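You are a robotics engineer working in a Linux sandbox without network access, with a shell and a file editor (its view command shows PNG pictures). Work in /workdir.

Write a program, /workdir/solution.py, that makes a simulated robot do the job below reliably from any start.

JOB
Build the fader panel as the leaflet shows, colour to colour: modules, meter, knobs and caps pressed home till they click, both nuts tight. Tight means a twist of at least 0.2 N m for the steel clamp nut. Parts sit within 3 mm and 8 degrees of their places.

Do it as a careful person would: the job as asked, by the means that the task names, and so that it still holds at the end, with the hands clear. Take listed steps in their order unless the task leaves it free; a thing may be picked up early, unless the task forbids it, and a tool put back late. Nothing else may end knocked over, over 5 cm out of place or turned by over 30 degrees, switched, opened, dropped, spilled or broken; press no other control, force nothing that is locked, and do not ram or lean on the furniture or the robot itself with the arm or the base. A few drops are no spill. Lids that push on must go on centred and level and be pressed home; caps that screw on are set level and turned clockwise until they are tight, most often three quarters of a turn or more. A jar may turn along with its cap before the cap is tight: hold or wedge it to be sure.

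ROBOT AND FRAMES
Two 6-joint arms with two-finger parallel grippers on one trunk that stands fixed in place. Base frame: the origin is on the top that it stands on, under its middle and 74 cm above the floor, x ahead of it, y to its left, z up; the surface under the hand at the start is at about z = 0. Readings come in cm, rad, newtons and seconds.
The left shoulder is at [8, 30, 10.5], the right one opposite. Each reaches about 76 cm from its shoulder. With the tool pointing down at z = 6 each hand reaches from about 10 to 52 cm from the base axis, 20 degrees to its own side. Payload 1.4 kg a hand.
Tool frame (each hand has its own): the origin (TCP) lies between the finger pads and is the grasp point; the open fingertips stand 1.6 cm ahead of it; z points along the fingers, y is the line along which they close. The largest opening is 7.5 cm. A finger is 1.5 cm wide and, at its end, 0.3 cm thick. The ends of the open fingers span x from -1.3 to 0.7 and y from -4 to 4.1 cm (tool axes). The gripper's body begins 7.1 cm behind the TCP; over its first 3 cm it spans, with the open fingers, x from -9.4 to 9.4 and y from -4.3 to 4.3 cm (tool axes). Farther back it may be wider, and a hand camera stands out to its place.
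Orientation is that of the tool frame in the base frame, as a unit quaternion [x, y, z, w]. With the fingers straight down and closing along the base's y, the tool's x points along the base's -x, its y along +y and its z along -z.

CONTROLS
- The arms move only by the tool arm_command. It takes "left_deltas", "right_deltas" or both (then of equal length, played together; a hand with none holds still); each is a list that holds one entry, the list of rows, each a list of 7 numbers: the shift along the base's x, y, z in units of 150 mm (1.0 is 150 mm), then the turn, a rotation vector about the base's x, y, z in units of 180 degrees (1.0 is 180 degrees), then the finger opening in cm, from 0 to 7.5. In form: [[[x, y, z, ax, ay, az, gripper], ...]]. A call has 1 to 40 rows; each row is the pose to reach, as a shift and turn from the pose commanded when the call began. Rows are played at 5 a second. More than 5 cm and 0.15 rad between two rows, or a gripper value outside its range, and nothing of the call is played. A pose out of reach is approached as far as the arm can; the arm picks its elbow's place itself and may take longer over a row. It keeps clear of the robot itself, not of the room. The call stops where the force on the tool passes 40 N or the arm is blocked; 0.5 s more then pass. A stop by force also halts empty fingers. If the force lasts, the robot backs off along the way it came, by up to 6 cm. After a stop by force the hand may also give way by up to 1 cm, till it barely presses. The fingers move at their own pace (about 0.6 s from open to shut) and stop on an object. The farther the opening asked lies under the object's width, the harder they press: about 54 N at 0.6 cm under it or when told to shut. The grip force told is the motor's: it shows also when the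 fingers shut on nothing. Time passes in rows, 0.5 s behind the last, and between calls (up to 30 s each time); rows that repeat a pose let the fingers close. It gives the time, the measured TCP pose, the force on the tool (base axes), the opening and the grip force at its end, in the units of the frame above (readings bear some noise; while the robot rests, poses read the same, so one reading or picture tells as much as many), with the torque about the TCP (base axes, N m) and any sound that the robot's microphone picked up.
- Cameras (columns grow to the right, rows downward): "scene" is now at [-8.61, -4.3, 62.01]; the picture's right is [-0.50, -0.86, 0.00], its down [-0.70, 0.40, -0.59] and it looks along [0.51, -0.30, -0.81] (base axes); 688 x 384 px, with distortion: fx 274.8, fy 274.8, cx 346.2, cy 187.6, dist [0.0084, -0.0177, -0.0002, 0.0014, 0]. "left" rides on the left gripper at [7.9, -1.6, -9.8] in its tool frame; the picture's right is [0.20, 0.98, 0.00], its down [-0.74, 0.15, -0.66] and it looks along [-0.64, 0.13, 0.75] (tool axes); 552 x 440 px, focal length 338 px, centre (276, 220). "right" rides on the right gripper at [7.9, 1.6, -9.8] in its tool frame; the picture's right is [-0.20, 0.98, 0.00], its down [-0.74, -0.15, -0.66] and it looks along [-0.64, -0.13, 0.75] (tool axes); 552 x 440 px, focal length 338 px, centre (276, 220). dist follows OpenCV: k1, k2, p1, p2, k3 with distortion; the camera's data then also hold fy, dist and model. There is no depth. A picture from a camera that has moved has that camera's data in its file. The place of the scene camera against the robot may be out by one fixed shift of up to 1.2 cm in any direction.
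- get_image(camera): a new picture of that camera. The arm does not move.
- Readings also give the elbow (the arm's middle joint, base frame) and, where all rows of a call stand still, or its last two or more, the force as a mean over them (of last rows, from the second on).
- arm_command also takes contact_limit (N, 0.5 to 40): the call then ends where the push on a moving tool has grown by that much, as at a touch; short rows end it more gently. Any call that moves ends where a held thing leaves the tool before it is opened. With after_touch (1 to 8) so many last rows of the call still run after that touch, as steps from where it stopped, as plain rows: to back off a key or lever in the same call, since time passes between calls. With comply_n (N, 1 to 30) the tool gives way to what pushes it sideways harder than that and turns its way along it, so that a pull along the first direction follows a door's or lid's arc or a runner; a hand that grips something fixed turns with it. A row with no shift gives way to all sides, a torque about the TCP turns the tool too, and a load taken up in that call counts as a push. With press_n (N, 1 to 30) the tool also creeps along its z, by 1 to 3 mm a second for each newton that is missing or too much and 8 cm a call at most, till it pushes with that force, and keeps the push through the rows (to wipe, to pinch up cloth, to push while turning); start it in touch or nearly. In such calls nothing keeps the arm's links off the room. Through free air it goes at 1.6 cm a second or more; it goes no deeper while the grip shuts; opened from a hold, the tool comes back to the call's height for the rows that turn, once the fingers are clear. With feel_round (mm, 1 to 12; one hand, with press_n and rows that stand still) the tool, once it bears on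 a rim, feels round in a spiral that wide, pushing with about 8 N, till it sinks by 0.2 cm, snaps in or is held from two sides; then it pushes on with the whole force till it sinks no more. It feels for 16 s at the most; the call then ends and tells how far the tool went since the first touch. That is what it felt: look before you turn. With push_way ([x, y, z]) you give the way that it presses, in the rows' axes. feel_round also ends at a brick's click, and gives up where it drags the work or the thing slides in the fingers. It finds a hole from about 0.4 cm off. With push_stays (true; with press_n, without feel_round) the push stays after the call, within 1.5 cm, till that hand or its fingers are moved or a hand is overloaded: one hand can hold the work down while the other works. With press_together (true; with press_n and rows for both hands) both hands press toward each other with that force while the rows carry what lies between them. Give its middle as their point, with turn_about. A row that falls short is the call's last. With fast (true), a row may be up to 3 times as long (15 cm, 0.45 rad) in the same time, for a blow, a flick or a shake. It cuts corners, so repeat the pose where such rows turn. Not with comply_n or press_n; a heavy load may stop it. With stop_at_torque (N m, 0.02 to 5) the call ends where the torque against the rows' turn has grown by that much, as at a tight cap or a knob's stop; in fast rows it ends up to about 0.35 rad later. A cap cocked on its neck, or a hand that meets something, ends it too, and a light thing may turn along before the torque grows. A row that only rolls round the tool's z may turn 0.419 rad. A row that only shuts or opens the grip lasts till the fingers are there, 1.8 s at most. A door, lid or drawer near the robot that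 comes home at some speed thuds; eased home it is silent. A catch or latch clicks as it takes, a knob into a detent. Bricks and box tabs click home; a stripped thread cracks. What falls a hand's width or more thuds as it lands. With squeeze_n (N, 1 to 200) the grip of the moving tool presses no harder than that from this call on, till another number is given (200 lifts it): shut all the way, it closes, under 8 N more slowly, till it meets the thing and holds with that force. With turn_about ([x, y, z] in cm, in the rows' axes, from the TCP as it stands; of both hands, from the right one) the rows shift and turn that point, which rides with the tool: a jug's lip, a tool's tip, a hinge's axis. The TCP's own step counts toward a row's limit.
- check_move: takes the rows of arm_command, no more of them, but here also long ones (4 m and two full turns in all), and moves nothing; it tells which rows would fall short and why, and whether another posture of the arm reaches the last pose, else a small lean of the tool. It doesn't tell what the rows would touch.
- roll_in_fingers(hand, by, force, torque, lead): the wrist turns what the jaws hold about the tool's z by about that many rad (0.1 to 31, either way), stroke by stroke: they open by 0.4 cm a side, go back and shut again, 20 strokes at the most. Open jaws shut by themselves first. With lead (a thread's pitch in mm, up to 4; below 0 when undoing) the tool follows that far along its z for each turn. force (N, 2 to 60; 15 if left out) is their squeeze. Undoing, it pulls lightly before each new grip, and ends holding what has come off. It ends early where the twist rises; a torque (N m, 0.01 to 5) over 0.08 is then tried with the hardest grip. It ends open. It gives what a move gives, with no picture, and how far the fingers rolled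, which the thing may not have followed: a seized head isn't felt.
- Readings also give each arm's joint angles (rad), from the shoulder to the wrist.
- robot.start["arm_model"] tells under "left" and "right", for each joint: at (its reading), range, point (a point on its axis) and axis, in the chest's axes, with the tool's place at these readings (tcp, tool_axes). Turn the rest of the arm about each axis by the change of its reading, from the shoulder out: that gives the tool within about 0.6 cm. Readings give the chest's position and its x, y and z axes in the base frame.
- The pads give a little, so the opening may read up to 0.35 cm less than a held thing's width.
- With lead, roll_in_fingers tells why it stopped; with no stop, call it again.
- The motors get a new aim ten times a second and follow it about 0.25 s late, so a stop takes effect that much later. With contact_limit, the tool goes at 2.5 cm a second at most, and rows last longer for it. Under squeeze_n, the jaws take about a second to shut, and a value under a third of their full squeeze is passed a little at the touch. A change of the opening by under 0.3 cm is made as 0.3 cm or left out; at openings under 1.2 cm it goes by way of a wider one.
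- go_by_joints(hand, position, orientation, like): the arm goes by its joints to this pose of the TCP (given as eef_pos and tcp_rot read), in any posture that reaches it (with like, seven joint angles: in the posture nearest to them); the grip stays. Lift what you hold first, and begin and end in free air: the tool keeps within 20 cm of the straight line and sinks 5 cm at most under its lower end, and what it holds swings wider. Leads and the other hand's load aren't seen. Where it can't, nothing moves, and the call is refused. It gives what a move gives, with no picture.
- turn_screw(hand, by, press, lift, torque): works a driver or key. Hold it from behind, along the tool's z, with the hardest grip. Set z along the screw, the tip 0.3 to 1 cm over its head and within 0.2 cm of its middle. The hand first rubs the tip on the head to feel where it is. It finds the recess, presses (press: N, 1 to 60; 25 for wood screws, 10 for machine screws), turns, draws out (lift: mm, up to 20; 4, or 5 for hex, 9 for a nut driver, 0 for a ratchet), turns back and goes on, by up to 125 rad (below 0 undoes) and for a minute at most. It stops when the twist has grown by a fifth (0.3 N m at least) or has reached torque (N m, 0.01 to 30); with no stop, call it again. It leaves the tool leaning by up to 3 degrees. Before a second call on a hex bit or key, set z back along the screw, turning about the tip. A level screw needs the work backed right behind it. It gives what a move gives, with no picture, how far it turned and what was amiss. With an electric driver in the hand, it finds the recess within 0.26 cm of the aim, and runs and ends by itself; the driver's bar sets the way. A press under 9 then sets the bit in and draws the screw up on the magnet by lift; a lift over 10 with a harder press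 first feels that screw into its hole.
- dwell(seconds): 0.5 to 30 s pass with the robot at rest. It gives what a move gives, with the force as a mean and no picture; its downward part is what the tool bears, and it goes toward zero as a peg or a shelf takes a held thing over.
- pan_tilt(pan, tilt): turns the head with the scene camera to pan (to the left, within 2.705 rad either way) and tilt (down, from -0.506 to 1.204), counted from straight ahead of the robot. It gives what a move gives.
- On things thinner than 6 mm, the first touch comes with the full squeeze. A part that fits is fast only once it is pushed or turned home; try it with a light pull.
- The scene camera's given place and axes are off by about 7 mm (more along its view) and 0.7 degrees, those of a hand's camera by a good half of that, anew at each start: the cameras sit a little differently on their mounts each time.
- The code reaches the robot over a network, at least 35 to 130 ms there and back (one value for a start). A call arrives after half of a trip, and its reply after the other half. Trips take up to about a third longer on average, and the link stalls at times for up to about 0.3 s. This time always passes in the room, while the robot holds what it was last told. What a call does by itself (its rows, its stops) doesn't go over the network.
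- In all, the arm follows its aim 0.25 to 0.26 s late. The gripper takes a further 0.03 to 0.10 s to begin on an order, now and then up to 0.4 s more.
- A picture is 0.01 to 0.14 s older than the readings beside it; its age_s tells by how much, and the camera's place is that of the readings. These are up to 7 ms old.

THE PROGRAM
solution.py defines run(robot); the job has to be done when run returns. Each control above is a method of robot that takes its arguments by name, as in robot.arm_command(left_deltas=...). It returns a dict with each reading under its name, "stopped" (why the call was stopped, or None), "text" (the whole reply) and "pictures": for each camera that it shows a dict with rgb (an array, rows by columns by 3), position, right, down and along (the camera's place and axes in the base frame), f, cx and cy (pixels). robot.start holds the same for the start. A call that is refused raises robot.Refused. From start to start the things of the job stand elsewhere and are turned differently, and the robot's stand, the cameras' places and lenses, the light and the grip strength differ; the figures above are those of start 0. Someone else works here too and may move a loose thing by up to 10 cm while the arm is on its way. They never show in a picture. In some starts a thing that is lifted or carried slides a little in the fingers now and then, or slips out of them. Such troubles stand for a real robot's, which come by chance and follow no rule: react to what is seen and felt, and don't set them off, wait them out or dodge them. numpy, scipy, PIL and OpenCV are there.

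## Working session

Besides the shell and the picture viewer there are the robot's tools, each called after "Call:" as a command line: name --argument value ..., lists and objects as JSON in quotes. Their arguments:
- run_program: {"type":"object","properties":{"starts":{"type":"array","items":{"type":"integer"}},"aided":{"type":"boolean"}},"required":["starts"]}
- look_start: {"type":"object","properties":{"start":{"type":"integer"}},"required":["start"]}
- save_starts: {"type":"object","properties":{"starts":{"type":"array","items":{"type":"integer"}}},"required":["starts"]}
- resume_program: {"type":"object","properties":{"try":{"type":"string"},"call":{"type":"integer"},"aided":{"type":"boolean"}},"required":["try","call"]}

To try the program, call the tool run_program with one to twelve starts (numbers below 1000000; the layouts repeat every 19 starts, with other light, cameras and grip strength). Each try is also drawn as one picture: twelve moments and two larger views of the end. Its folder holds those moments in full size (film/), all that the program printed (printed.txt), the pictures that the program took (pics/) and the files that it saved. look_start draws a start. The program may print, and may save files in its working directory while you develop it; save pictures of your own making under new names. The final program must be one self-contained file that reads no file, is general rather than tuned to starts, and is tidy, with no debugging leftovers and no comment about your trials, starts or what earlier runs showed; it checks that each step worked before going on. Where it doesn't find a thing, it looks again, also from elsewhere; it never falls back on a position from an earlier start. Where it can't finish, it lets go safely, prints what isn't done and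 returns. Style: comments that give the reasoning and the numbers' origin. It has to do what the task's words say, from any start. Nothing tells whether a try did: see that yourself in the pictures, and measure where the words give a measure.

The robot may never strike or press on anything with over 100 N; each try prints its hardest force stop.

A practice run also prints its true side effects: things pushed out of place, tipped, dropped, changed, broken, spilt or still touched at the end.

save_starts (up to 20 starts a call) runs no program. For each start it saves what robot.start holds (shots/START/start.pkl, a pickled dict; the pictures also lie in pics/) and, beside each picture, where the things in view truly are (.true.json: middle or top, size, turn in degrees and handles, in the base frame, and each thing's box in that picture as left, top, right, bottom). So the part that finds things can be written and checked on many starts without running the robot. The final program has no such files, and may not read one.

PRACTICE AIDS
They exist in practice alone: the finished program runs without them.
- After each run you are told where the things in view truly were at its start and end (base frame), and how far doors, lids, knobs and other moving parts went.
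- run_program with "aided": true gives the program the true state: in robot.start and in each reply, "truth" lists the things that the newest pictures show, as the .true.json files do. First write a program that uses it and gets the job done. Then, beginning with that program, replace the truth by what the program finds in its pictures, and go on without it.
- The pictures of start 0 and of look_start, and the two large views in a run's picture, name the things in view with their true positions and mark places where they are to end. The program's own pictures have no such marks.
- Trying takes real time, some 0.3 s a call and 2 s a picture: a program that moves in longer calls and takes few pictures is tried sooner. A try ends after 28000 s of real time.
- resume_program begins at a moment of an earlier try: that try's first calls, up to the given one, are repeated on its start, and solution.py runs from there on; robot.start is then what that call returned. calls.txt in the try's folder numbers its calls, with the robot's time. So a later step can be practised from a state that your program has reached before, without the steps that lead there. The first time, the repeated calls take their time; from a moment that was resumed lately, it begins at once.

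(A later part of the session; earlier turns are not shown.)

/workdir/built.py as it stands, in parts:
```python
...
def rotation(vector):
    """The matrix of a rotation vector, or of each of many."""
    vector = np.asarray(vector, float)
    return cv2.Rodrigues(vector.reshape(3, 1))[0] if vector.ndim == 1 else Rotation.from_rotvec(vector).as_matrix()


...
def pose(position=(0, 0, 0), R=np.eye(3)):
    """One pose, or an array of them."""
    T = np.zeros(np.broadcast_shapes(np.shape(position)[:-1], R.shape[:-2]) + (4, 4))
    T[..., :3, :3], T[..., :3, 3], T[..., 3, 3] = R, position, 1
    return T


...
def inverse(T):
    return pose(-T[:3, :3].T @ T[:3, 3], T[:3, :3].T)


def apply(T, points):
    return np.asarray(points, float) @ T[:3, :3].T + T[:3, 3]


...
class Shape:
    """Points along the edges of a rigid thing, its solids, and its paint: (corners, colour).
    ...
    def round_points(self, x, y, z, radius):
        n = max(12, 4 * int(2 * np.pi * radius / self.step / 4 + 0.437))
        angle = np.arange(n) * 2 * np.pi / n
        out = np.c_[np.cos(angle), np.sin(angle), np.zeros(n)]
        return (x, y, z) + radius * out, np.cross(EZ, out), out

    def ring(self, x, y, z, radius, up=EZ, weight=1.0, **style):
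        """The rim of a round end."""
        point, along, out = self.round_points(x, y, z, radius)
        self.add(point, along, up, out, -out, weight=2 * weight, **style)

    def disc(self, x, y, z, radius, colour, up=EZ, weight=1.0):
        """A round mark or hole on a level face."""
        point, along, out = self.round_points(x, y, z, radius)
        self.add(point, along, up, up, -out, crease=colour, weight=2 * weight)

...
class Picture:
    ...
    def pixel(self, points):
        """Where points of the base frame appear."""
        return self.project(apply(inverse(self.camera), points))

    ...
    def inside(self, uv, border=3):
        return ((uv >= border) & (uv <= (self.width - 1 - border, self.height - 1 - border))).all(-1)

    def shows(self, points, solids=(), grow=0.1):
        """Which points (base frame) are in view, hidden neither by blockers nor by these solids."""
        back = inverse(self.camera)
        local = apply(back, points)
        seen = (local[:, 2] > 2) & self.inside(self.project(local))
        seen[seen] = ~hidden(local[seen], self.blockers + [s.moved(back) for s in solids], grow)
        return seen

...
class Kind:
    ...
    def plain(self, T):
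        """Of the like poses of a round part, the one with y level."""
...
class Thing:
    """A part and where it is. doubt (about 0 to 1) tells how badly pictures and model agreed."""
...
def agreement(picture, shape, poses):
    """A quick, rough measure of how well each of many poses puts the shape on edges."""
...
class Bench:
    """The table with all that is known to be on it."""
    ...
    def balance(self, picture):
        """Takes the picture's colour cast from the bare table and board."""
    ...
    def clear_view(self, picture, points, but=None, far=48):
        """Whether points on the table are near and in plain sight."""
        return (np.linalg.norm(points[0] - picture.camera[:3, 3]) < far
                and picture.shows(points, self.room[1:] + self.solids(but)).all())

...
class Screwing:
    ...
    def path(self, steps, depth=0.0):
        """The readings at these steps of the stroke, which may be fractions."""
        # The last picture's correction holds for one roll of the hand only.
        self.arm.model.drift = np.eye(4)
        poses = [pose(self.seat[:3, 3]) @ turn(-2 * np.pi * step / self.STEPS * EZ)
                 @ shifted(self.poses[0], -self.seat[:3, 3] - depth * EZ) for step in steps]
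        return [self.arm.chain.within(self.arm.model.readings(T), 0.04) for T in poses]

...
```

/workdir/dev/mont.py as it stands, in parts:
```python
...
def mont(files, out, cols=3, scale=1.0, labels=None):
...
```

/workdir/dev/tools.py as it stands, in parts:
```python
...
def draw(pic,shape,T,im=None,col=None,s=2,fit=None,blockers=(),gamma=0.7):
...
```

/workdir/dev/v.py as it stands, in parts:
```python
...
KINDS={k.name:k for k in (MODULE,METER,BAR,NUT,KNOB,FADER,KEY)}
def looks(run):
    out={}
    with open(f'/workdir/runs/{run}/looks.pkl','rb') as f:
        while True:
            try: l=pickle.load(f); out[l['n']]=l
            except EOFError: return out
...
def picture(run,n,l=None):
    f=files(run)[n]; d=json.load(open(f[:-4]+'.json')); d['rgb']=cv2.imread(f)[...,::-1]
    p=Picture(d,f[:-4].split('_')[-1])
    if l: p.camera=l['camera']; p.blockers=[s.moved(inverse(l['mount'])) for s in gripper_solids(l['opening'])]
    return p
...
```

View /workdir/runs/042_start19/film.png

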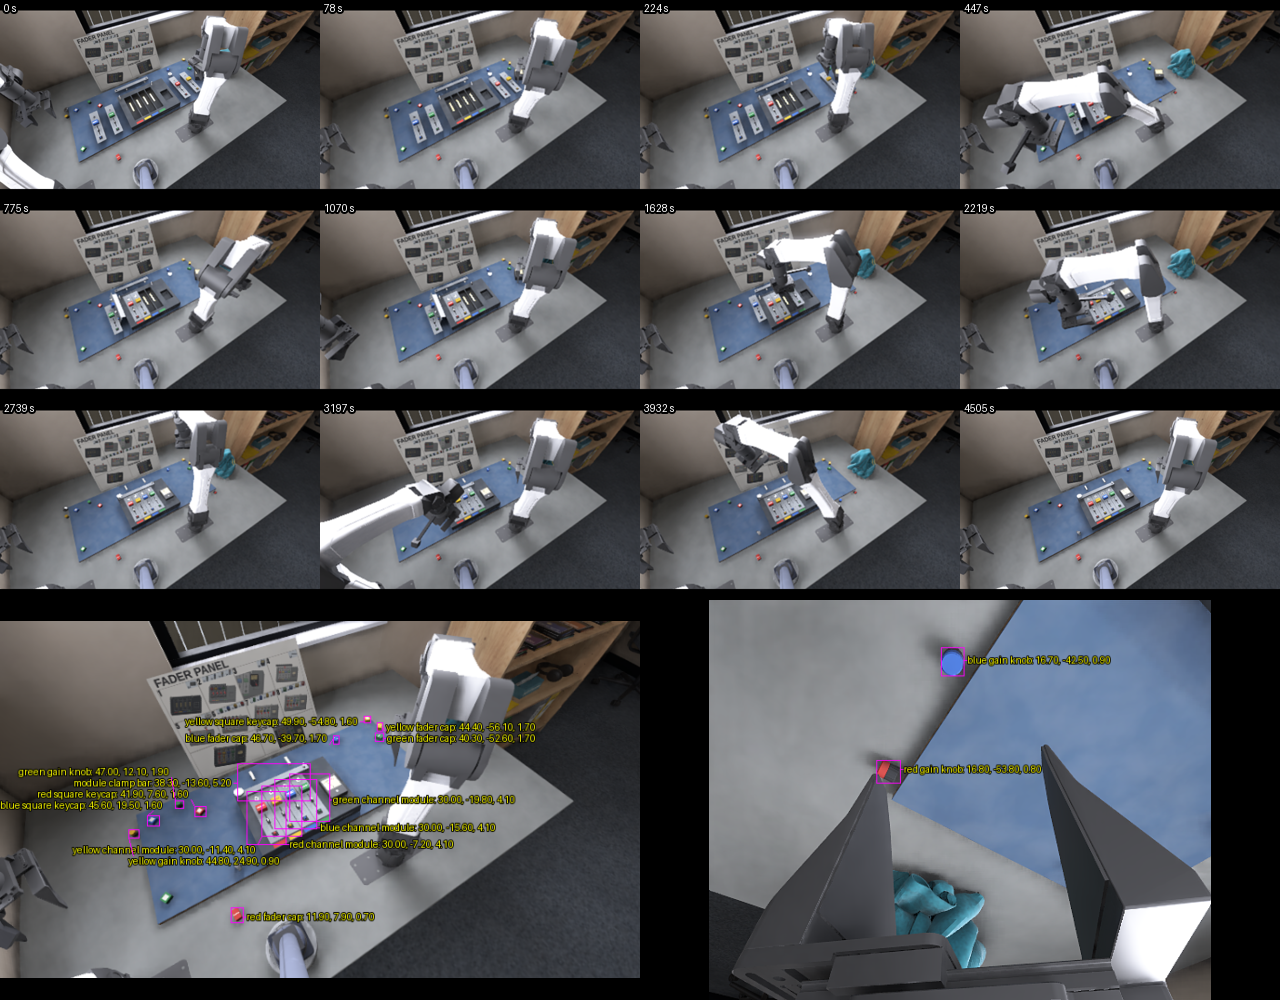

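```bash
cd /workdir; python3 dev/v.py 042_start19 188,213,216,316,319,325 && sed -n 88,100p runs/042_start19/dev.txt | cut -c1-200
```

```text
Traceback (most recent call last):
  File "/workdir/dev/v.py", line 27, in <module>
    l=L.get(n); p=picture(run,n,l); im=p.rgb[...,::-1]; im=np.clip((im/max(120,np.percentile(im,99)))**.7*255,0,255).astype(np.uint8)
                  ~~~~~~~^^^^^^^^^
  File "/workdir/dev/v.py", line 19, in picture
    f=files(run)[n]; d=json.load(open(f[:-4]+'.json')); d['rgb']=cv2.imread(f)[...,::-1]
      ~~~~~~~~~~^^^
KeyError: 188
```

View /workdir/view/a.png

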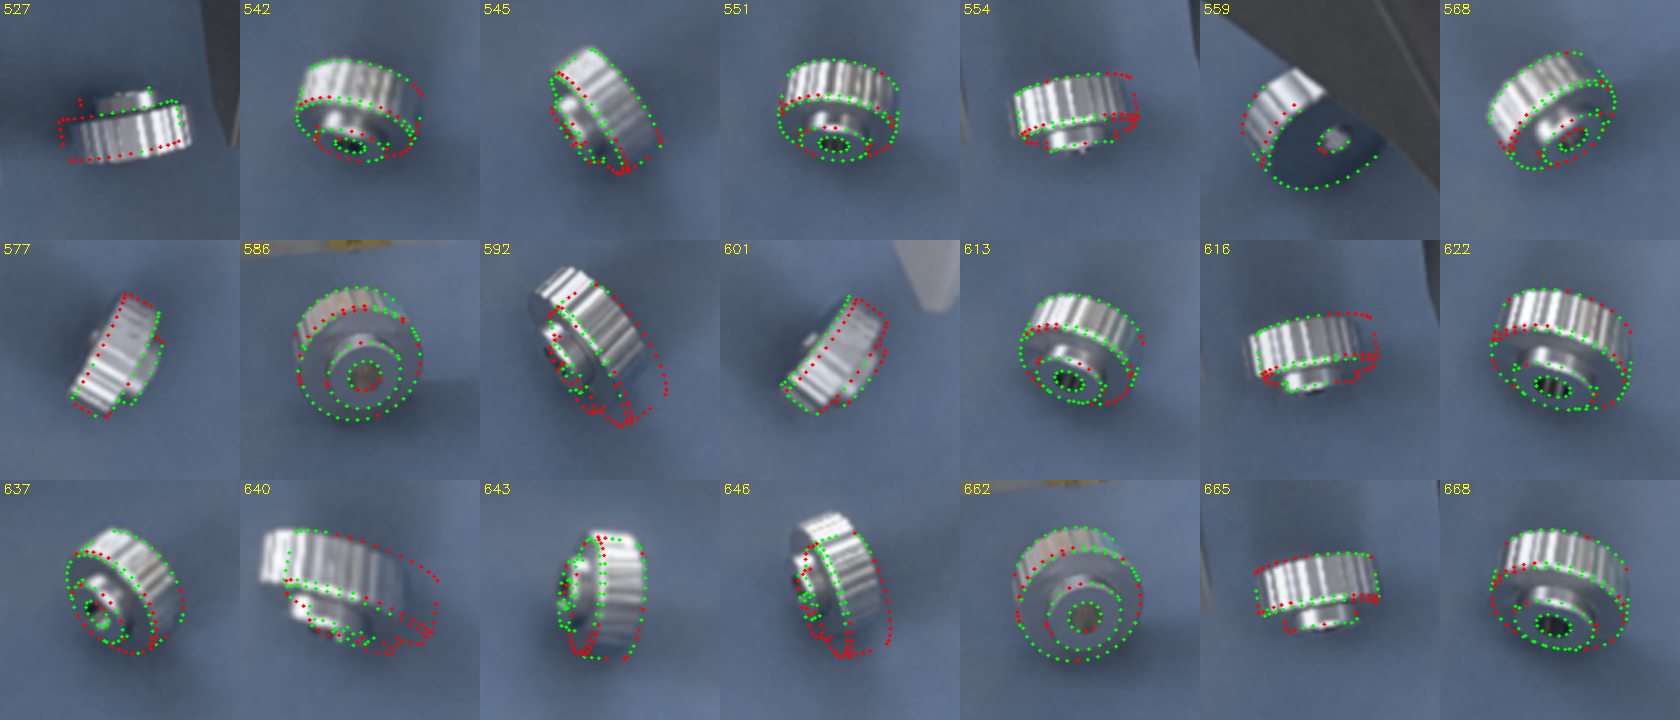

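```bash
cd /workdir; sed -n 88,108p runs/042_start19/dev.txt | cut -c1-200; python3 dev/v.py 042_start19 213,216,219,316,319,325
```

```text
182 262s    look right 0.84 135 1.9 [-0.01 -0.08  0.05] [-0.04  0.01 -0.04]
182 262s  plan blue module [28.46  9.65  3.17] 0 0.06 True ('right', True, 0.9, 12, 4.15)
185 266s  at pick [-0.13 -0.   -0.01] [3.17 4.98 0.9 ]
186 267s  gripped 2.53 2.55
188 269s     rest [ 0.  1. -4. 17.  0.  0.]
190 270s    look right 0.81 138 1.9 [-0.04 -0.07 -0.02] [-0.08  0.1  -0.05] load 0.79 [-0.18 -0.01  1.08] [-0.28 -0.09  0.15]
191 275s    ! arm_command stopped in row 13 (right hand): the held thing left the tool; the commanded pose is now the measured one []
191 275s TROUBLE the blue module has left the fingers
191 275s  inspect [ 32.85 -12.34   1.  ]
191 275s  sweep 0 [28.46  9.65  3.17]
198 286s    look left free 0.0 0
201 290s    look left free 0.0 0
204 295s    look left free 0.37 65
209 307s    look right free 0.63 54
209 307s  inspect [36.77 -2.34  1.5 ]
213 314s    look right 0.74 288 1.7 [-0.06 -0.01 -0.09] [-0.1   0.12  0.  ]
213 314s  inspect [36.95 -2.87  1.5 ]
216 322s    look right 0.73 318 2.1 [-0.04 -0.02 -0.12] [-0.07  0.11  0.02]
216 322s  inspect [25.41 -1.96  1.5 ]
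219 328s    look right 0.68 229 1.5 [ 0.06 -0.05 -0.  ] [-0.05 -0.03 -0.06]
219 328s  sweep 1 [28.46  9.65  3.17]
```

View /workdir/view/a.png

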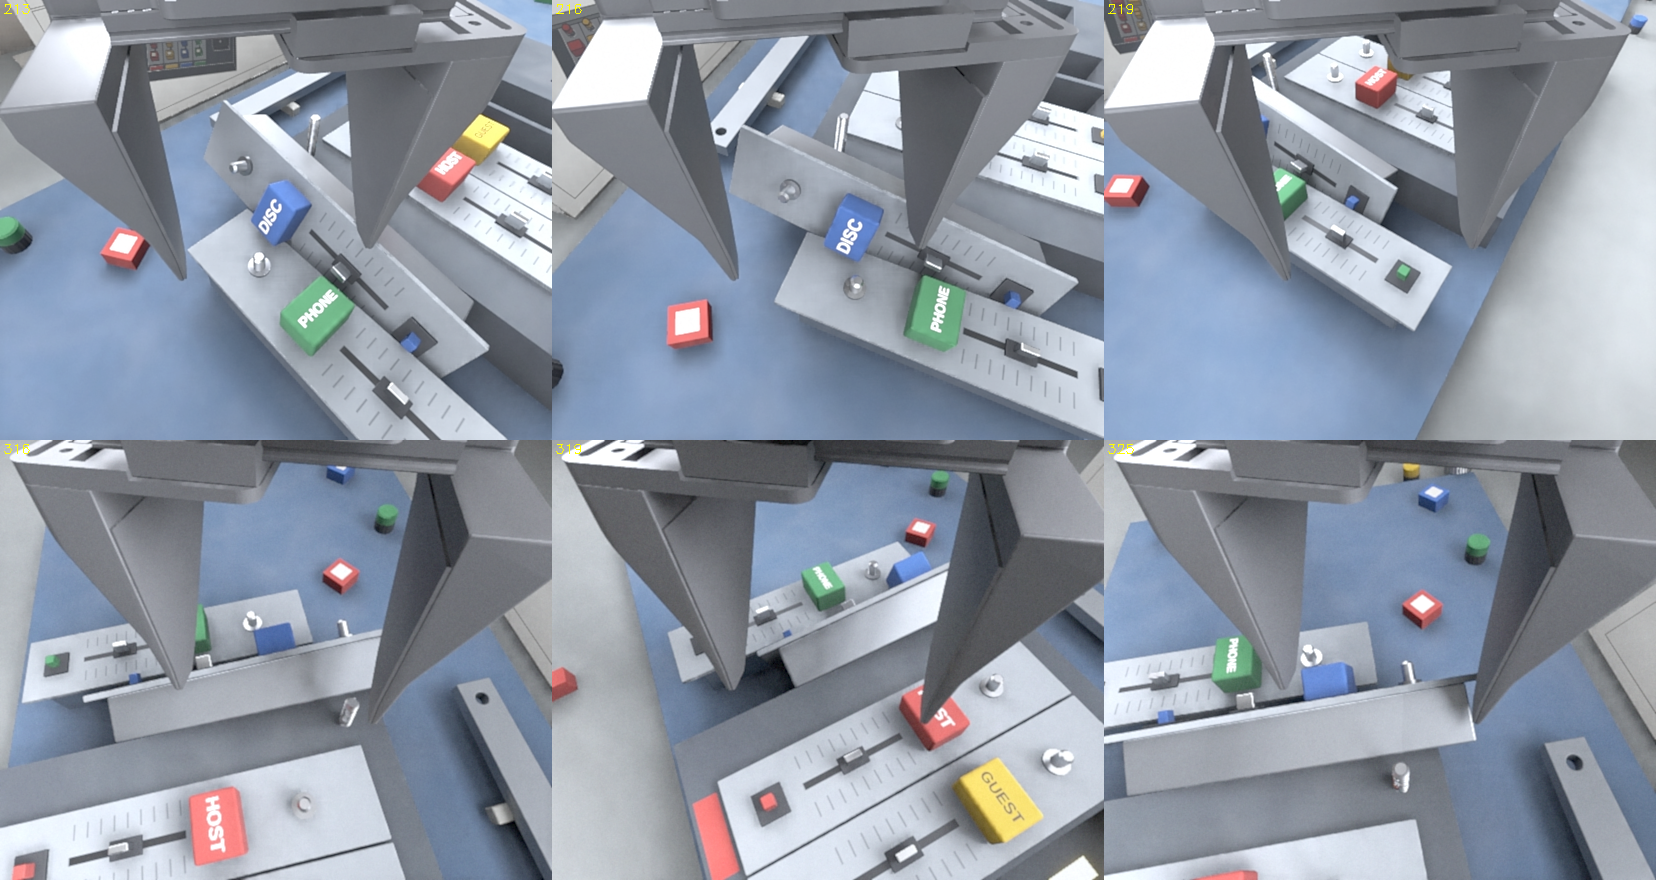

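```bash
cd /workdir; grep -E "survey" runs/042_start19/dev.txt | cut -c1-1500; awk '$1>=968 && $1<=1600' runs/042_start19/dev.txt | grep -E "=====|plan|lay down|TROUBLE|gripped|!|inspect|sweep|at pick|confirm|##" | cut -c1-200 | head -70
```

```text
102 179s survey [('meter', [30.9, -55.3, 3.2], 0.23), ('blue module', [28.4, 9.6, 3.1], 0.09), ('green module', [28.5, 1.6, 3.1], 0.12), ('red module', [28.5, -38.5, 3.1], 0.19), ('clamp bar', [45.5, -15.4, 2.2], 0.24), ('yellow module', [28.5, -46.4, 3.1], 0.3), ('green fader cap', [39.5, -54.9, 1.6], 0.07), ('red knob', [15.8, -56.2, 0.8], 0.23), ('yellow fader cap', [43.7, -58.5, 1.6], 0.24), ('yellow knob', [48.1, -56.8, 1.8], 0.44), ('red fader cap', [10.8, 6.3, 0.6], 0.06), ('red keycap', [40.9, 5.7, 1.5], 0.09), ('blue knob', [15.4, -44.6, 0.8], 0.12), ('green knob', [46.0, 10.3, 1.8], 0.13), ('green keycap', [21.7, 18.6, 1.7], 0.13), ('blue keycap', [44.3, 17.9, 1.5], 0.19), ('yellow knob', [43.8, 23.1, 0.8], 0.2), ('blue fader cap', [45.8, -41.5, 1.6], 0.24), ('nut', [36.2, -15.4, 6.0], 0.2), ('nut', [41.4, -40.4, 1.6], 0.3)]
968 1771s  confirm meter 0.89 81 [-0.02 -0.01  0.08] [-0.11 -0.16  0.13]
968 1771s ===== None clamp bar cpu 234
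968 1771s  plan clamp bar [ 45.48 -15.4    2.24] 0 0.06 True ('right', True, 0.6, 0, 3.6)
971 1778s  plan clamp bar [ 45.48 -15.36   2.23] 0 0.02 True ('right', True, 0.3, 0, 3.6)
975 1782s  at pick [-0.01 -0.    0.05] [1.3 0.8 0. ]
976 1783s  gripped 1.95 2.0
991 1796s  ## dip clamp bar [-0.16 -0.04 -0.09] -0.05 [ 0.24  0.74 -0.07] [-4.1 -1.8  2. ] 0.0
1000 1801s  ## dip clamp bar [-0.07  0.   -0.89] -0.8 [-0.48  2.02 -0.02] [-2.1 -0.9 -0.2] 0.0
1003 1804s  ## slid clamp bar [-0.03  0.05 -0.06] -0.05 [-0.02 -0.38 -0.1 ] [-0.8 -0.6  2. ]
1008 1808s  confirm clamp bar 0.85 45 [-0.03 -0.01 -0.08] [ 0.1  -0.29  0.05]
1008 1808s ===== None nut cpu 236
1008 1808s  inspect [32.09 -2.85  2.27]
1011 1813s  inspect [32.09 -2.85  2.27]
1014 1818s  inspect [40.94 21.72  1.65]
1019 1832s  inspect [49.02 23.01  1.27]
1022 1838s  inspect [ 41.39 -40.35   1.65]
1027 1852s  plan nut [ 41.26 -40.31   1.69] 0 0.39 True ('right', True, 0.0, 0, 4.12)
1030 1857s  plan nut [ 41.4  -40.31   1.68] 0 0.33 True ('right', True, 0.0, 0, 4.12)
1033 1861s  at pick [-0.05 -0.01  0.08] [ 1.4 -0.9  0.6]
1034 1862s  gripped 2.3 2.52
1047 1876s  ## dip nut [-0.06  0.01 -0.97] -0.97 [-1.48  2.28  1.85] [-4.4 -3.6 -1.4] 0.0
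1050 1877s  ## slid nut [ 0.    0.01 -0.01] -0.01 [-0.38  0.38  0.45] [1.1 1.  5.6]
1055 1882s  confirm nut 0.85 77 [ 0.02 -0.02  0.06] [0.01 0.2  0.08]
1055 1882s ===== screw cpu 240
1191 2050s ===== None nut cpu 243
1191 2050s  inspect [32.09 -2.85  2.27]
1194 2056s  inspect [32.09 -2.85  2.27]
1197 2064s  inspect [ 44.45 -24.61   2.27]
1200 2071s  sweep 0 [ 41.4  -40.31   1.68]
1212 2090s  sweep 1 [ 41.4  -40.31   1.68]
1264 2186s  inspect [48.19 22.64  0.91]
1267 2193s  inspect [41.77 20.65  1.65]
1270 2199s  sweep 2 [ 41.4  -40.31   1.68]
1327 2312s TROUBLE the nut is nowhere to be seen
1327 2312s  inspect [49.07 23.09  1.27]
1330 2318s  plan nut [48.16 22.78  1.35] 33 0.4 True ('left', False, 4.1, 18, 4.12)
1333 2328s  inspect [ 3.54 24.83  0.65]
1338 2344s  inspect [ 3.54 24.83  0.65]
1342 2349s  sweep 0 [48.16 22.78  1.35]
1353 2372s  inspect [48.27 22.82  0.65]
1356 2378s  sweep 1 [48.16 22.78  1.35]
1422 2513s  inspect [48.3  22.68  0.89]
1425 2518s  plan nut [48.21 22.67  0.85] 23 0.32 True ('left', False, 5.3, 24, 3.2199999999999998)
1428 2530s  plan nut [48.18 22.79  0.94] 23 0.53 True ('left', False, 5.1, 24, 3.2199999999999998)
1433 2539s  at pick [ 0.07  0.01 -0.15] [-0.4  0.3 -1.3]
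1434 2540s  gripped 1.27 2.52
1439 2545s TROUBLE the fingers didn't get the nut as planned
1439 2545s  inspect [48.18 22.79  0.94]
1442 2551s  sweep 0 [48.18 22.79  0.94]
1456 2574s  inspect [48.52 23.57  1.27]
1459 2579s  sweep 1 [48.18 22.79  0.94]
1525 2690s  sweep 2 [48.18 22.79  0.94]
1585 2810s TROUBLE the nut is nowhere to be seen
1585 2810s  inspect [40.74 21.9   1.65]
1588 2816s  inspect [48.42 22.91  1.27]
1591 2821s  sweep 0 [48.18 22.79  0.94]
```

```bash
cd /workdir; grep -E "survey" runs/042_start35/dev.txt | cut -c1-1500; awk '$1>=330 && $1<=1280' runs/042_start35/dev.txt | grep -E "=====|plan|lay down|TROUBLE|gripped|!|inspect|sweep|at pick|confirm" | cut -c1-170 | head -110
```

```text
94 182s survey [('meter', [45.6, -29.4, 2.7], 0.17), ('clamp bar', [47.1, -12.4, 1.4], 0.3), ('blue module', [29.7, 12.9, 3.1], 0.1), ('green module', [29.6, 4.9, 3.1], 0.12), ('yellow module', [29.2, -43.2, 3.1], 0.16), ('red module', [29.2, -35.2, 3.1], 0.17), ('red keycap', [35.9, 33.5, 0.5], 0.04), ('green keycap', [10.8, 12.9, 0.5], 0.07), ('green fader cap', [40.8, -39.6, 1.6], 0.07), ('yellow fader cap', [28.1, -54.7, 1.6], 0.08), ('red fader cap', [13.1, 18.4, 0.6], 0.08), ('yellow knob', [47.9, 3.7, 1.8], 0.08), ('blue keycap', [39.8, 28.5, 0.5], 0.08), ('blue fader cap', [47.9, -51.9, 1.6], 0.13), ('green knob', [31.0, 30.1, 0.8], 0.13), ('red knob', [14.2, -22.9, 0.8], 0.14), ('yellow keycap', [43.2, -51.5, 1.5], 0.15), ('nut', [32.8, 22.7, 1.6], 0.16)]
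340 449s  confirm clamp bar 0.75 42 [ 0.02 -0.01 -0.04] [-0.25  0.09 -0.16]
340 449s ===== None nut cpu 26
340 449s  plan nut [33.01 22.34  1.65] 0 0.19 True ('left', True, 0.2, 6, 4.12)
345 462s  plan nut [32.7  22.61  1.69] 0 0.27 True ('left', True, 0.2, 6, 4.12)
348 466s  at pick [-0.04  0.   -0.03] [-2.3  0.7  0.7]
349 467s  gripped 2.46 2.52
374 491s  confirm nut 0.81 75 [-0.04 -0.02  0.08] [ 0.12 -0.27 -0.01]
374 491s ===== screw cpu 28
440 597s ===== None nut cpu 29
440 597s  inspect [ 51.18 -43.35   0.9 ]
445 611s  plan nut [ 51.22 -43.37   0.83] 23 0.4 True ('right', False, 5.9, 18, 4.12)
449 621s  plan nut [ 51.11 -43.32   1.02] 23 0.45 True ('right', False, 5.9, 12, 3.62)
452 627s  at pick [-0.09 -0.07 -0.05] [ 3.7 -1.   0.9]
453 628s  gripped 2.32 2.52
461 639s  inspect [-11.99 -43.     0.65]
464 650s  sweep 0 [ 51.31 -43.35   0.65]
470 662s  inspect [ 50.95 -43.23   1.15]
473 668s  sweep 1 [ 51.31 -43.35   0.65]
524 778s  inspect [ 51.92 -44.02   1.27]
529 791s  sweep 2 [ 51.31 -43.35   0.65]
597 938s TROUBLE the nut is nowhere to be seen
597 938s  sweep 0 [ 51.31 -43.35   0.65]
608 960s  sweep 1 [ 51.31 -43.35   0.65]
674 1093s  inspect [ 50.85 -44.19   1.27]
681 1107s  sweep 2 [ 51.31 -43.35   0.65]
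730 1204s TROUBLE the nut is nowhere to be seen
730 1204s  inspect [ 50.98 -44.13   1.27]
736 1216s  sweep 0 [ 51.31 -43.35   0.65]
746 1231s  inspect [ 49.73 -44.45   1.65]
749 1236s  sweep 1 [ 51.31 -43.35   0.65]
807 1351s  inspect [-24.14 -68.21   0.65]
812 1364s  inspect [ 50.4  -41.38   2.27]
817 1377s  plan nut [ 51.07 -43.15   1.02] 47 0.39 True ('right', False, 8.8, 6, 3.62)
821 1391s  plan nut [ 51.1  -43.23   1.13] 50 0.61 True ('right', False, 8.4, 12, 3.62)
828 1400s  at pick [-1.87  0.57  0.67] [0.5 0.  8.1]
831 1403s TROUBLE the fingers didn't get the nut as planned
831 1403s  inspect [ 51.1  -43.23   1.13]
834 1411s  plan nut [ 51.02 -43.27   1.06] 47 0.44 True ('right', False, 9.9, 6, 3.62)
839 1427s  sweep 0 [ 51.02 -43.27   1.06]
851 1450s  sweep 1 [ 51.02 -43.27   1.06]
902 1551s  inspect [71.58  8.85  0.65]
905 1558s  inspect [71.58  8.85  0.65]
905 1558s  inspect [ 50.81 -41.83   1.27]
910 1569s  sweep 2 [ 51.02 -43.27   1.06]
970 1687s TROUBLE the nut is nowhere to be seen
970 1687s  sweep 0 [ 51.02 -43.27   1.06]
977 1698s  plan nut [ 50.98 -43.17   1.14] 48 0.48 True ('right', False, 10.7, 18, 3.62)
980 1709s  sweep 0 [ 50.98 -43.17   1.14]
993 1729s  inspect [ 50.84 -43.79   1.27]
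996 1736s  plan nut [ 51.03 -43.2    1.09] 48 0.42 True ('right', False, 9.9, 6, 3.62)
999 1747s  plan nut [ 51.06 -43.21   1.21] 50 0.64 True ('right', False, 10.1, 6, 3.62)
1003 1754s  at pick [-0.3   0.03  0.63] [ 5.1 -1.8  8.7]
1006 1757s TROUBLE the fingers didn't get the nut as planned
1006 1757s ===== None nut cpu 122
1006 1757s  inspect [ 51.06 -43.21   1.21]
1009 1767s  plan nut [ 50.98 -43.32   1.24] 48 0.45 True ('right', False, 11.3, 18, 3.62)
1013 1779s  plan nut [ 51.19 -43.22   1.13] 41 0.4 True ('right', False, 9.8, 18, 4.12)
1017 1785s  at pick [-0.01  0.06 -0.08] [-2.8  1.2 -2.2]
1018 1786s  gripped 2.3 2.52
1023 1796s  lay down at [ 34.14 -47.19   1.87] 21 3.0
1029 1803s  plan nut [ 33.5  -46.56   1.66] 0 0.32 True ('right', True, 0.1, 0, 4.12)
1032 1809s  plan nut [ 33.56 -46.44   1.78] 0 0.1 True ('right', True, 0.0, 0, 4.12)
1037 1815s  at pick [-0.05 -0.   -0.07] [-1.6  0.2 -0.6]
1038 1816s  gripped 2.32 2.52
1058 1835s  confirm nut 0.86 78 [-0.    0.02  0.04] [-0.52 -0.25  0.11]
1058 1835s ===== screw cpu 131
1211 2064s ===== red knob cpu 135
1211 2064s  plan red knob [ 14.16 -22.93   0.76] 0 0.08 True ('right', True, 1.9, 12, 3.2)
1214 2071s  plan red knob [ 14.18 -22.9    0.77] 0 0.07 True ('right', True, 1.7, 12, 3.2)
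1218 2076s  at pick [ 0.02  0.04 -0.  ] [-0.9 -0.2  0.8]
1219 2077s  gripped 1.46 1.6
1237 2096s    ! arm_command None ['heard: snap']
1245 2102s  confirm red knob 0.91 54 [-0.01  0.01  0.04] [-0.2  -0.26 -0.02]
1245 2102s ===== yellow knob cpu 139
1245 2102s  plan yellow knob [48.23  3.33  1.76] 0 0.07 True ('left', True, 1.2, 12, 3.2)
1250 2115s  plan yellow knob [ 16.76 -84.48   0.79] 90 0.27 False ('right', False, 15.2, 27, 3.256505285428533)
1257 2132s  plan yellow knob [ 16.76 -84.48   0.79] 90 0.27 False ('right', False, 14.9, 27, 3.256505285428533)
1257 2132s  plan yellow knob [ 16.76 -84.48   0.79] 90 0.27 False ('right', False, 16.1, 27, 3.256505285428533)
1259 2139s  plan yellow knob [ 16.76 -84.48   0.79] 90 0.27 False ('right', False, 16.1, 27, 3.256505285428533)
1259 2139s  plan yellow knob [ 16.76 -84.48   0.79] 90 0.27 False ('right', False, 17.3, 27, 3.256505285428533)
1261 2146s  plan yellow knob [ 16.76 -84.48   0.79] 90 0.27 False ('right', False, 17.3, 27, 3.256505285428533)
1261 2146s  plan yellow knob [ 16.76 -84.48   0.79] 90 0.27 False ('right', False, 18.5, 27, 3.256505285428533)
1263 2154s  plan yellow knob [ 16.76 -84.48   0.79] 90 0.27 False ('right', False, 18.5, 27, 3.256505285428533)
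1263 2154s TROUBLE no sure way to take the yellow knob
1263 2154s  plan yellow knob [ 16.76 -84.48   0.79] 90 0.27 False ('right', False, 19.7, 27, 3.256505285428533)
1265 2164s  plan yellow knob [ 16.76 -84.48   0.79] 90 0.27 False ('right', False, 19.7, 27, 3.256505285428533)
1265 2164s  plan yellow knob [ 16.76 -84.48   0.79] 90 0.27 False ('right', False, 20.9, 27, 3.256505285428533)
1267 2173s  plan yellow knob [ 16.76 -84.48   0.79] 90 0.27 False ('right', False, 20.9, 27, 3.256505285428533)
1267 2173s  plan yellow knob [ 16.76 -84.48   0.79] 90 0.27 False ('right', False, 28.0, 25, 2.3)
1270 2183s  plan yellow knob [ 16.76 -84.48   0.79] 90 0.27 False ('right', False, 27.9, 25, 2.3)
1270 2183s  plan yellow knob [ 16.76 -84.48   0.79] 90 0.27 False ('right', False, 22.4, 27, 3.256505285428533)
1273 2194s  plan yellow knob [ 16.76 -84.48   0.79] 90 0.27 False ('right', False, 22.3, 27, 3.256505285428533)
1273 2194s  plan yellow knob [ 16.76 -84.48   0.79] 90 0.27 False ('right', False, 29.4, 25, 2.3)
1276 2205s TROUBLE no sure way to take the yellow knob
1276 2205s  plan yellow knob [ 16.76 -84.48   0.79] 90 0.27 False ('right', False, 29.3, 25, 2.3)
1278 2211s  plan yellow knob [ 16.76 -84.48   0.79] 90 0.27 False ('right', False, 29.3, 25, 2.3)
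1278 2211s  plan yellow knob [ 16.76 -84.48   0.79] 90 0.27 False ('right', False, 23.8, 27, 3.256505285428533)
```

```bash
cd /workdir; cat > dev/t_crop.py <<'E'
"""t_crop.py RUN x,y,z from to [maxdist half(cm) count] : crops round a point"""
import sys; sys.path[:0]=['/workdir/dev','/workdir/src']
from v import *
def crops(run,pt,a,b,far=24,half=2.6,px=240):
    L=looks(run); ims=[]; lab=[]
    for n in sorted(L):
        if not a<=n<=b: continue
        l=L[n]; d=np.linalg.norm(pt-l['camera'][:3,3])
        if d>far: continue
        p=picture(run,n,l); u,v=p.pixel(pt); h=int(338/d*half)
        if not p.inside(np.array([u,v])) or not p.shows(pt[None])[0]: continue
        im=cv2.copyMakeBorder(p.rgb[...,::-1],h,h,h,h,0)[int(v):int(v)+2*h,int(u):int(u)+2*h]
        im=np.clip((im/max(120,np.percentile(im,99)))**.7*255,0,255).astype(np.uint8)
        ims.append(cv2.resize(cv2.rotate(im,cv2.ROTATE_180),(px,px),interpolation=cv2.INTER_CUBIC)); lab.append(f'{n} d{d:.0f}')
    return ims,lab
if __name__=='__main__':
    A=sys.argv; ims,lab=crops(A[1],np.array([float(v) for v in A[2].split(',')]),int(A[3]),int(A[4]),*(float(v) for v in A[5:7]))
    k=int(A[7]) if len(A)>7 else 21; print(len(ims),lab[:k]); mont(ims[:k],'/workdir/view/a.png',7,1,lab)
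E
python3 dev/t_crop.py 042_start19 48.2,22.75,1.0 0 2500 25 2.6 21; cp view/a.png view/b.png; python3 dev/t_crop.py 042_start35 51.15,-43.3,1.0 0 1020 25 2.6 21
```

```text
22 ['1022 d21', '1267 d21', '1330 d21', '1333 d16', '1356 d21', '1425 d22', '1428 d16', '1442 d22', '1445 d24', '1459 d20', '1591 d22', '1604 d21', '1727 d21', '1747 d21', '1858 d21', '1888 d21', '1945 d24', '1978 d17', '1981 d18', '1986 d16', '2216 d23']
22 ['445 d20', '449 d15', '455 d14', '461 d15', '473 d20', '529 d20', '681 d20', '736 d21', '743 d25', '749 d22', '817 d18', '821 d15', '834 d19', '839 d15', '910 d21', '977 d24', '980 d16', '996 d19', '999 d15', '1009 d20', '1013 d15']
```

View /workdir/view/b.png

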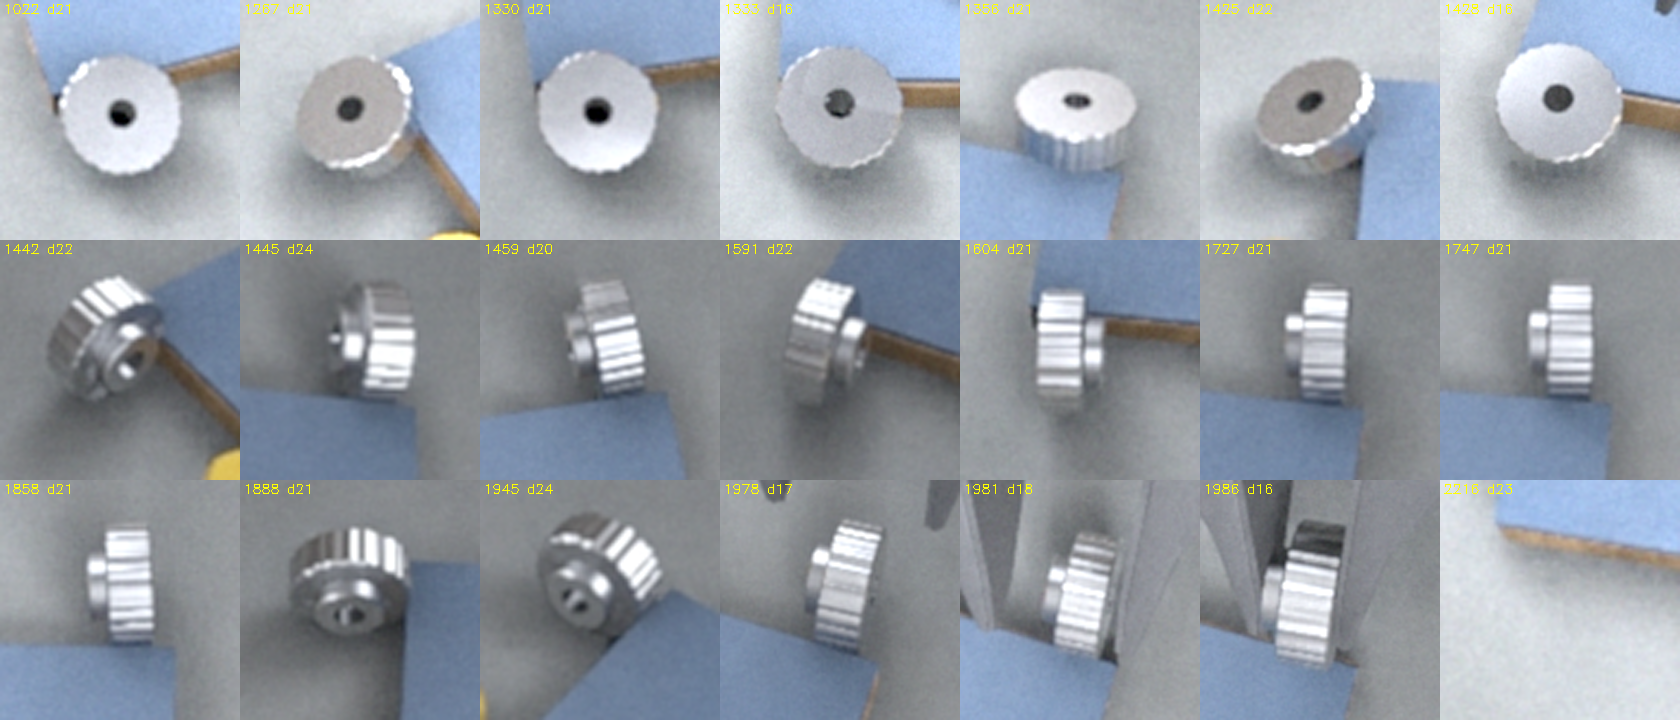

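View /workdir/view/a.png

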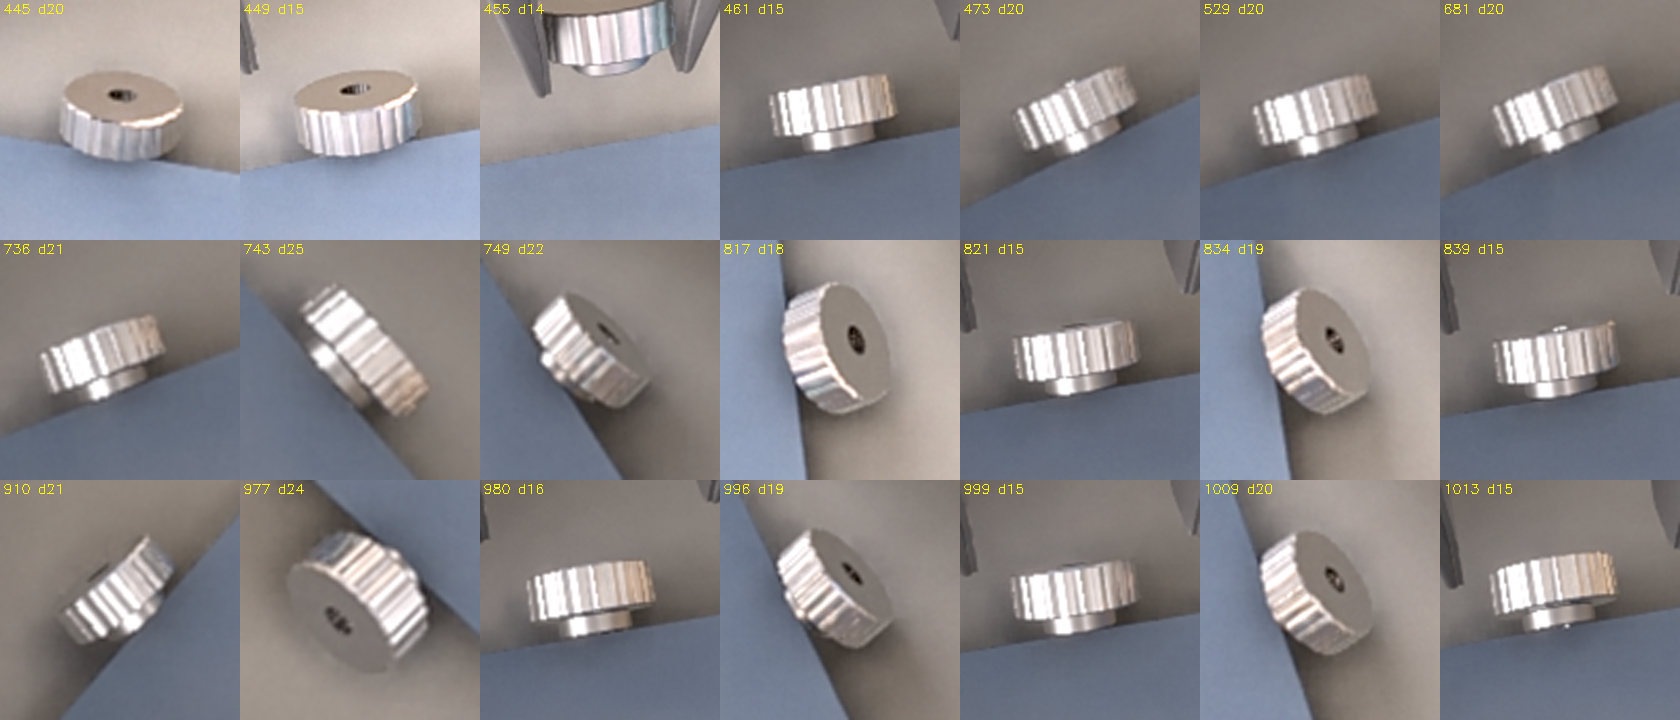

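```bash
cd /workdir; awk '$1>=1945 && $1<=2050' runs/042_start19/dev.txt | grep -vE "look (left|right) free [0-9.]+ [0-9]+$" | cut -c1-200 | head -40; echo; awk '$1>=445 && $1<=464' runs/042_start35/dev.txt | cut -c1-200; echo; awk '$1>=1013 && $1<=1030' runs/042_start35/dev.txt | cut -c1-200; grep -h "plan nut" runs/042_start{21,27,36,37,42,43}/dev.txt runs/037*/dev.txt | awk '{ if ($(NF-7)+0>10 || $(NF-8)+0>10) print }' | cut -c1-120 | grep -v "\] 0 " | head -40
```

```text
1945 3487s  inspect [-30.36 -75.01   1.27]
1950 3499s  inspect [-30.36 -75.01   1.27]
1953 3505s  sweep 2 [48.18 22.79  0.94]
1963 3524s    look right 0.77 123 0.9 [ 0.   -0.03 -0.03] [-0.08  0.05 -0.  ]
1966 3528s    look right 0.78 272 2.3 [-0.02 -0.1  -0.03] [-0.06  0.04 -0.17]
1973 3547s    look right 0.8 405 1.2 [-0.02  0.03 -0.02] [-0.03 -0.    0.09]
1973 3547s  plan nut [48.57 23.09  1.27] 90 0.29 True ('left', False, 20.8, 0, 2.4000000000000004)
1978 3562s  plan nut [48.31 22.78  1.26] 90 0.64 True ('left', False, 21.5, 36, 2.0)
1981 3571s  plan nut [48.33 22.86  1.27] 90 0.63 True ('left', False, 20.6, 36, 2.4000000000000004)
1983 3577s  at pick [ 0.01 -0.   -0.02] [-1.9 -0.8 -0.3]
1984 3578s  gripped 1.27 1.3
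1986 3579s    look left free 0.0 0 load 0.46 [-0.09 -0.01  0.8 ] [-0.21 -0.08  0.05]
1990 3592s    refit 0.48
1990 3592s    look left 0.86 329 1.6 [-0.06 -0.    0.02] [-0.02  0.02 -0.07] load 0.5 [-0.02  0.01  0.96] [0. 0. 0.]
1990 3592s  lay down at [20.97  2.09  2.26] 90 16.7
1996 3598s    look left 0.87 302 1.5 [-0.03 -0.04 -0.  ] [ 0.02 -0.02 -0.09]
1996 3598s  sweep 0 [20.97  2.09  2.27]
1999 3606s    look left 0.81 1266 1.1 [ 0.01 -0.03 -0.  ] [-0.   -0.07 -0.05]
2002 3611s    look left 0.75 1292 0.8 [ 0.01 -0.01  0.03] [-0.01 -0.06 -0.02]
2005 3614s    look left 0.75 1263 0.8 [-0.02  0.01 -0.04] [0.05 0.08 0.02]
2015 3637s     rest [ -2.   0.   0.   0.  -7. -16.]
2017 3638s    look right 0.87 988 2.3 [0.05 0.02 0.08] [ 0.06 -0.12 -0.09]
2025 3650s    look right 0.84 1457 2.5 [-0.09  0.02  0.05] [ 0.06 -0.02  0.15]
2025 3650s  sweep 1 [20.97  2.09  2.27]
2031 3660s    look right 0.82 145 1.7 [-0.02  0.04 -0.05] [ 0.08  0.09 -0.06]
2044 3690s    look right 0.79 135 0.2 [-0.    0.01 -0.01] [-0.  0. -0.]
2048 3696s    look right 0.84 1199 1.4 [ 0.   -0.01  0.05] [ 0.03 -0.1  -0.06]

445 611s    look right free 0.0 0
445 611s  plan nut [ 51.22 -43.37   0.83] 23 0.4 True ('right', False, 5.9, 18, 4.12)
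449 621s    look right free 0.0 0
449 621s  plan nut [ 51.11 -43.32   1.02] 23 0.45 True ('right', False, 5.9, 12, 3.62)
452 627s  at pick [-0.09 -0.07 -0.05] [ 3.7 -1.   0.9]
453 628s  gripped 2.32 2.52
455 629s    look right free 0.0 0 load 0.59 [-0.23 -0.03  0.71] [-0.26 -1.26  0.2 ]
456 635s  put back -0.4573335508557006
461 639s    look right free 0.0 0
461 639s  inspect [-11.99 -43.     0.65]
464 650s    look right free 0.0 0
464 650s  sweep 0 [ 51.31 -43.35   0.65]

1013 1779s    look right free 0.0 0
1013 1779s  plan nut [ 51.19 -43.22   1.13] 41 0.4 True ('right', False, 9.8, 18, 4.12)
1017 1785s  at pick [-0.01  0.06 -0.08] [-2.8  1.2 -2.2]
1018 1786s  gripped 2.3 2.52
1020 1788s    look right free 0.0 0 load 0.47 [ 0.3  -0.    0.78] [ 0.08 -2.19 -0.13]
1023 1796s    look right free 0.0 0 load 0.38 [ 0.3  -0.    0.78] [ 0.08 -2.19 -0.13]
1023 1796s  lay down at [ 34.14 -47.19   1.87] 21 3.0
1029 1803s    look right free 0.0 0
1029 1803s  plan nut [ 33.5  -46.56   1.66] 0 0.32 True ('right', True, 0.1, 0, 4.12)
544 820s  plan nut [46.52 34.97  0.88] 22 0.29 True ('left', False, 5.7, 24, 3.2199999999999998)
547 833s  plan nut [46.48 34.89  1.03] 20 0.52 True ('left', False, 4.4, 36, 4.12)
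```

```bash
cd /workdir
cat > dev/nutdata.py <<'E'
import sys; sys.path[:0]=['/workdir/dev','/workdir/src']
from v import *
def nut_at(mid,tilt,yaw):
    R=rotation(yaw*DEG*EZ)@rotation(tilt*DEG*EY); return pose(np.array(mid)-R@NUT.middle,R)
# run, first, last call, rough middle
SETS={'rim_board':('041_start24',524,818,(40.15,-37.75,2.27)),
      'corner':('042_start19',0,1430,(48.2,22.75,0.95)),
      'rim_corner':('042_start19',1440,1980,(48.35,22.85,1.27)),
      'rim_board2':('042_start19',1995,2500,(20.97,2.09,2.27)),
      'lean23':('042_start35',0,450,(51.15,-43.35,0.9)),
      'lean48':('042_start35',460,822,(51.05,-43.2,1.1)),
      'over':('040_start24',455,505,(55.5,-34.6,0.65)),
      'up19':('042_start19',0,1031,(41.4,-40.3,1.65)),
      'up35':('042_start35',0,346,(32.7,22.6,1.65))}
@functools.lru_cache(None)
def LK(run): return looks(run)
def views(name,far=45):
    run,a,b,mid=SETS[name]; mid=np.array(mid); out=[]
    for n,l in sorted(LK(run).items()):
        d=np.linalg.norm(mid-l['camera'][:3,3])
        if not a<=n<=b or d>far or l['load']: continue
        p=picture(run,n,l); B=Bench(l['console'],(-30,25))
        if not B.clear_view(p,mid+0.8*EZ+1.0*B.AROUND): continue
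        p.n,p.d,p.l=n,d,l; out.append(p)
    return out
def bench_of(p):
    l=p.l; B=Bench(l['console'],(-30,25))
    for k,c,T,seated,d in l['things']:
        if k=='nut' and not seated: continue
        t=Thing(KINDS[k],c,T); t.seated=seated; B.things.append(t)
    B.balance(p); return B
E
cat > dev/t_n1.py <<'E'
from nutdata import *
KN=Shape(0.22)
for z in (0.6,0.9):
    pt,al,out=KN.round_points(0,0,z,1.26); KN.add(pt,EZ,out,out,al,weight=2)
PL=Shape(0.22)
PL.ring(0,0,1.27,1.25,weight=1.5); PL.ring(0,0,0.38,1.25,-EZ,weight=1.5); PL.ring(0,0,0,0.74,-EZ,weight=1,side=-EZ); PL.disc(0,0,1.3,.318,None); PL.disc(0,0,0,.318,None,up=-EZ)
if __name__=='__main__':
  truth={}; ims=[]; lab=[]
  for name in SETS:
    V=views(name); near=sorted(V,key=lambda p:p.d)[:10]; near=[p for p in near if p.d<34]
    rnd=np.random.default_rng(0); mid=np.array(SETS[name][3]); N=3000
    R=Rotation.random(N,random_state=1).as_matrix(); m=mid+rnd.normal(size=(N,3))*.12
    fields={id(p):p.edge_field for p in near}
    for s in (1,.7,.5,.3,.2,.1):
        P=pose(m-R@NUT.middle,R); sc=sum(agreement(p,PL,P)+.5*agreement(p,KN,P) for p in near)
        o=np.argsort(-sc)[:15]; best=P[o[0]]
        R=rotation(rnd.normal(size=(900,3))*.2*s)@np.repeat(R[o],60,0); m=np.repeat(m[o],60,0)+rnd.normal(size=(900,3))*.2*s
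    T=NUT.plain(best); truth[name]=T
    print(name,len(V),len(near),apply(T,NUT.middle).round(2),'tilt',round(np.degrees(np.arccos(T[2,2]))),'yaw',round(np.degrees(np.arctan2(T[1,2],T[0,2]))),'low',round(apply(T,NUT.corners)[:,2].min(),2),round(sc.max()/len(near),2))
    for p in near[:3]:
        h=338/p.d*2.4; s=100/h; im=draw(p,NUT.shapes[None],inverse(p.camera)@T,s=s); u,v=(s*p.pixel(apply(T,NUT.middle))).astype(int); im=cv2.copyMakeBorder(im,100,100,100,100,0); ims.append(im[v:v+200,u:u+200]); lab.append(f'{name} {p.n}')
  pickle.dump(truth,open('/workdir/dev/nut_truth.pkl','wb')); mont(ims,'/workdir/view/a.png',9,1,lab)
E
cd dev; time python3 t_n1.py
```

```text
rim_board 49 10 [ 40.14 -37.75   2.27] tilt 90 yaw -80 low 1.0 7.16
corner 41 10 [48.17 22.64  0.9 ] tilt 20 yaw 92 low 0.03 8.93
rim_corner 42 10 [48.31 22.88  1.37] tilt 88 yaw 5 low 0.09 5.22
rim_board2 5 2 [20.83  2.23  2.41] tilt 152 yaw 162 low 1.27 2.41
lean23 8 5 [ 51.16 -43.34   0.96] tilt 22 yaw 0 low 0.07 8.64
lean48 24 10 [ 51.01 -43.14   1.15] tilt 51 yaw -1 low -0.02 8.85
over 6 6 [ 56.12 -34.42   0.25] tilt 175 yaw 44 low -0.5 9.87
up19 25 10 [ 41.48 -40.38   1.84] tilt 18 yaw 162 low 0.99 11.75
up35 7 6 [32.9  22.79  1.34] tilt 7 yaw -145 low 0.6 9.79
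real	0m36.817s
user	0m35.169s
sys	0m0.820s
```

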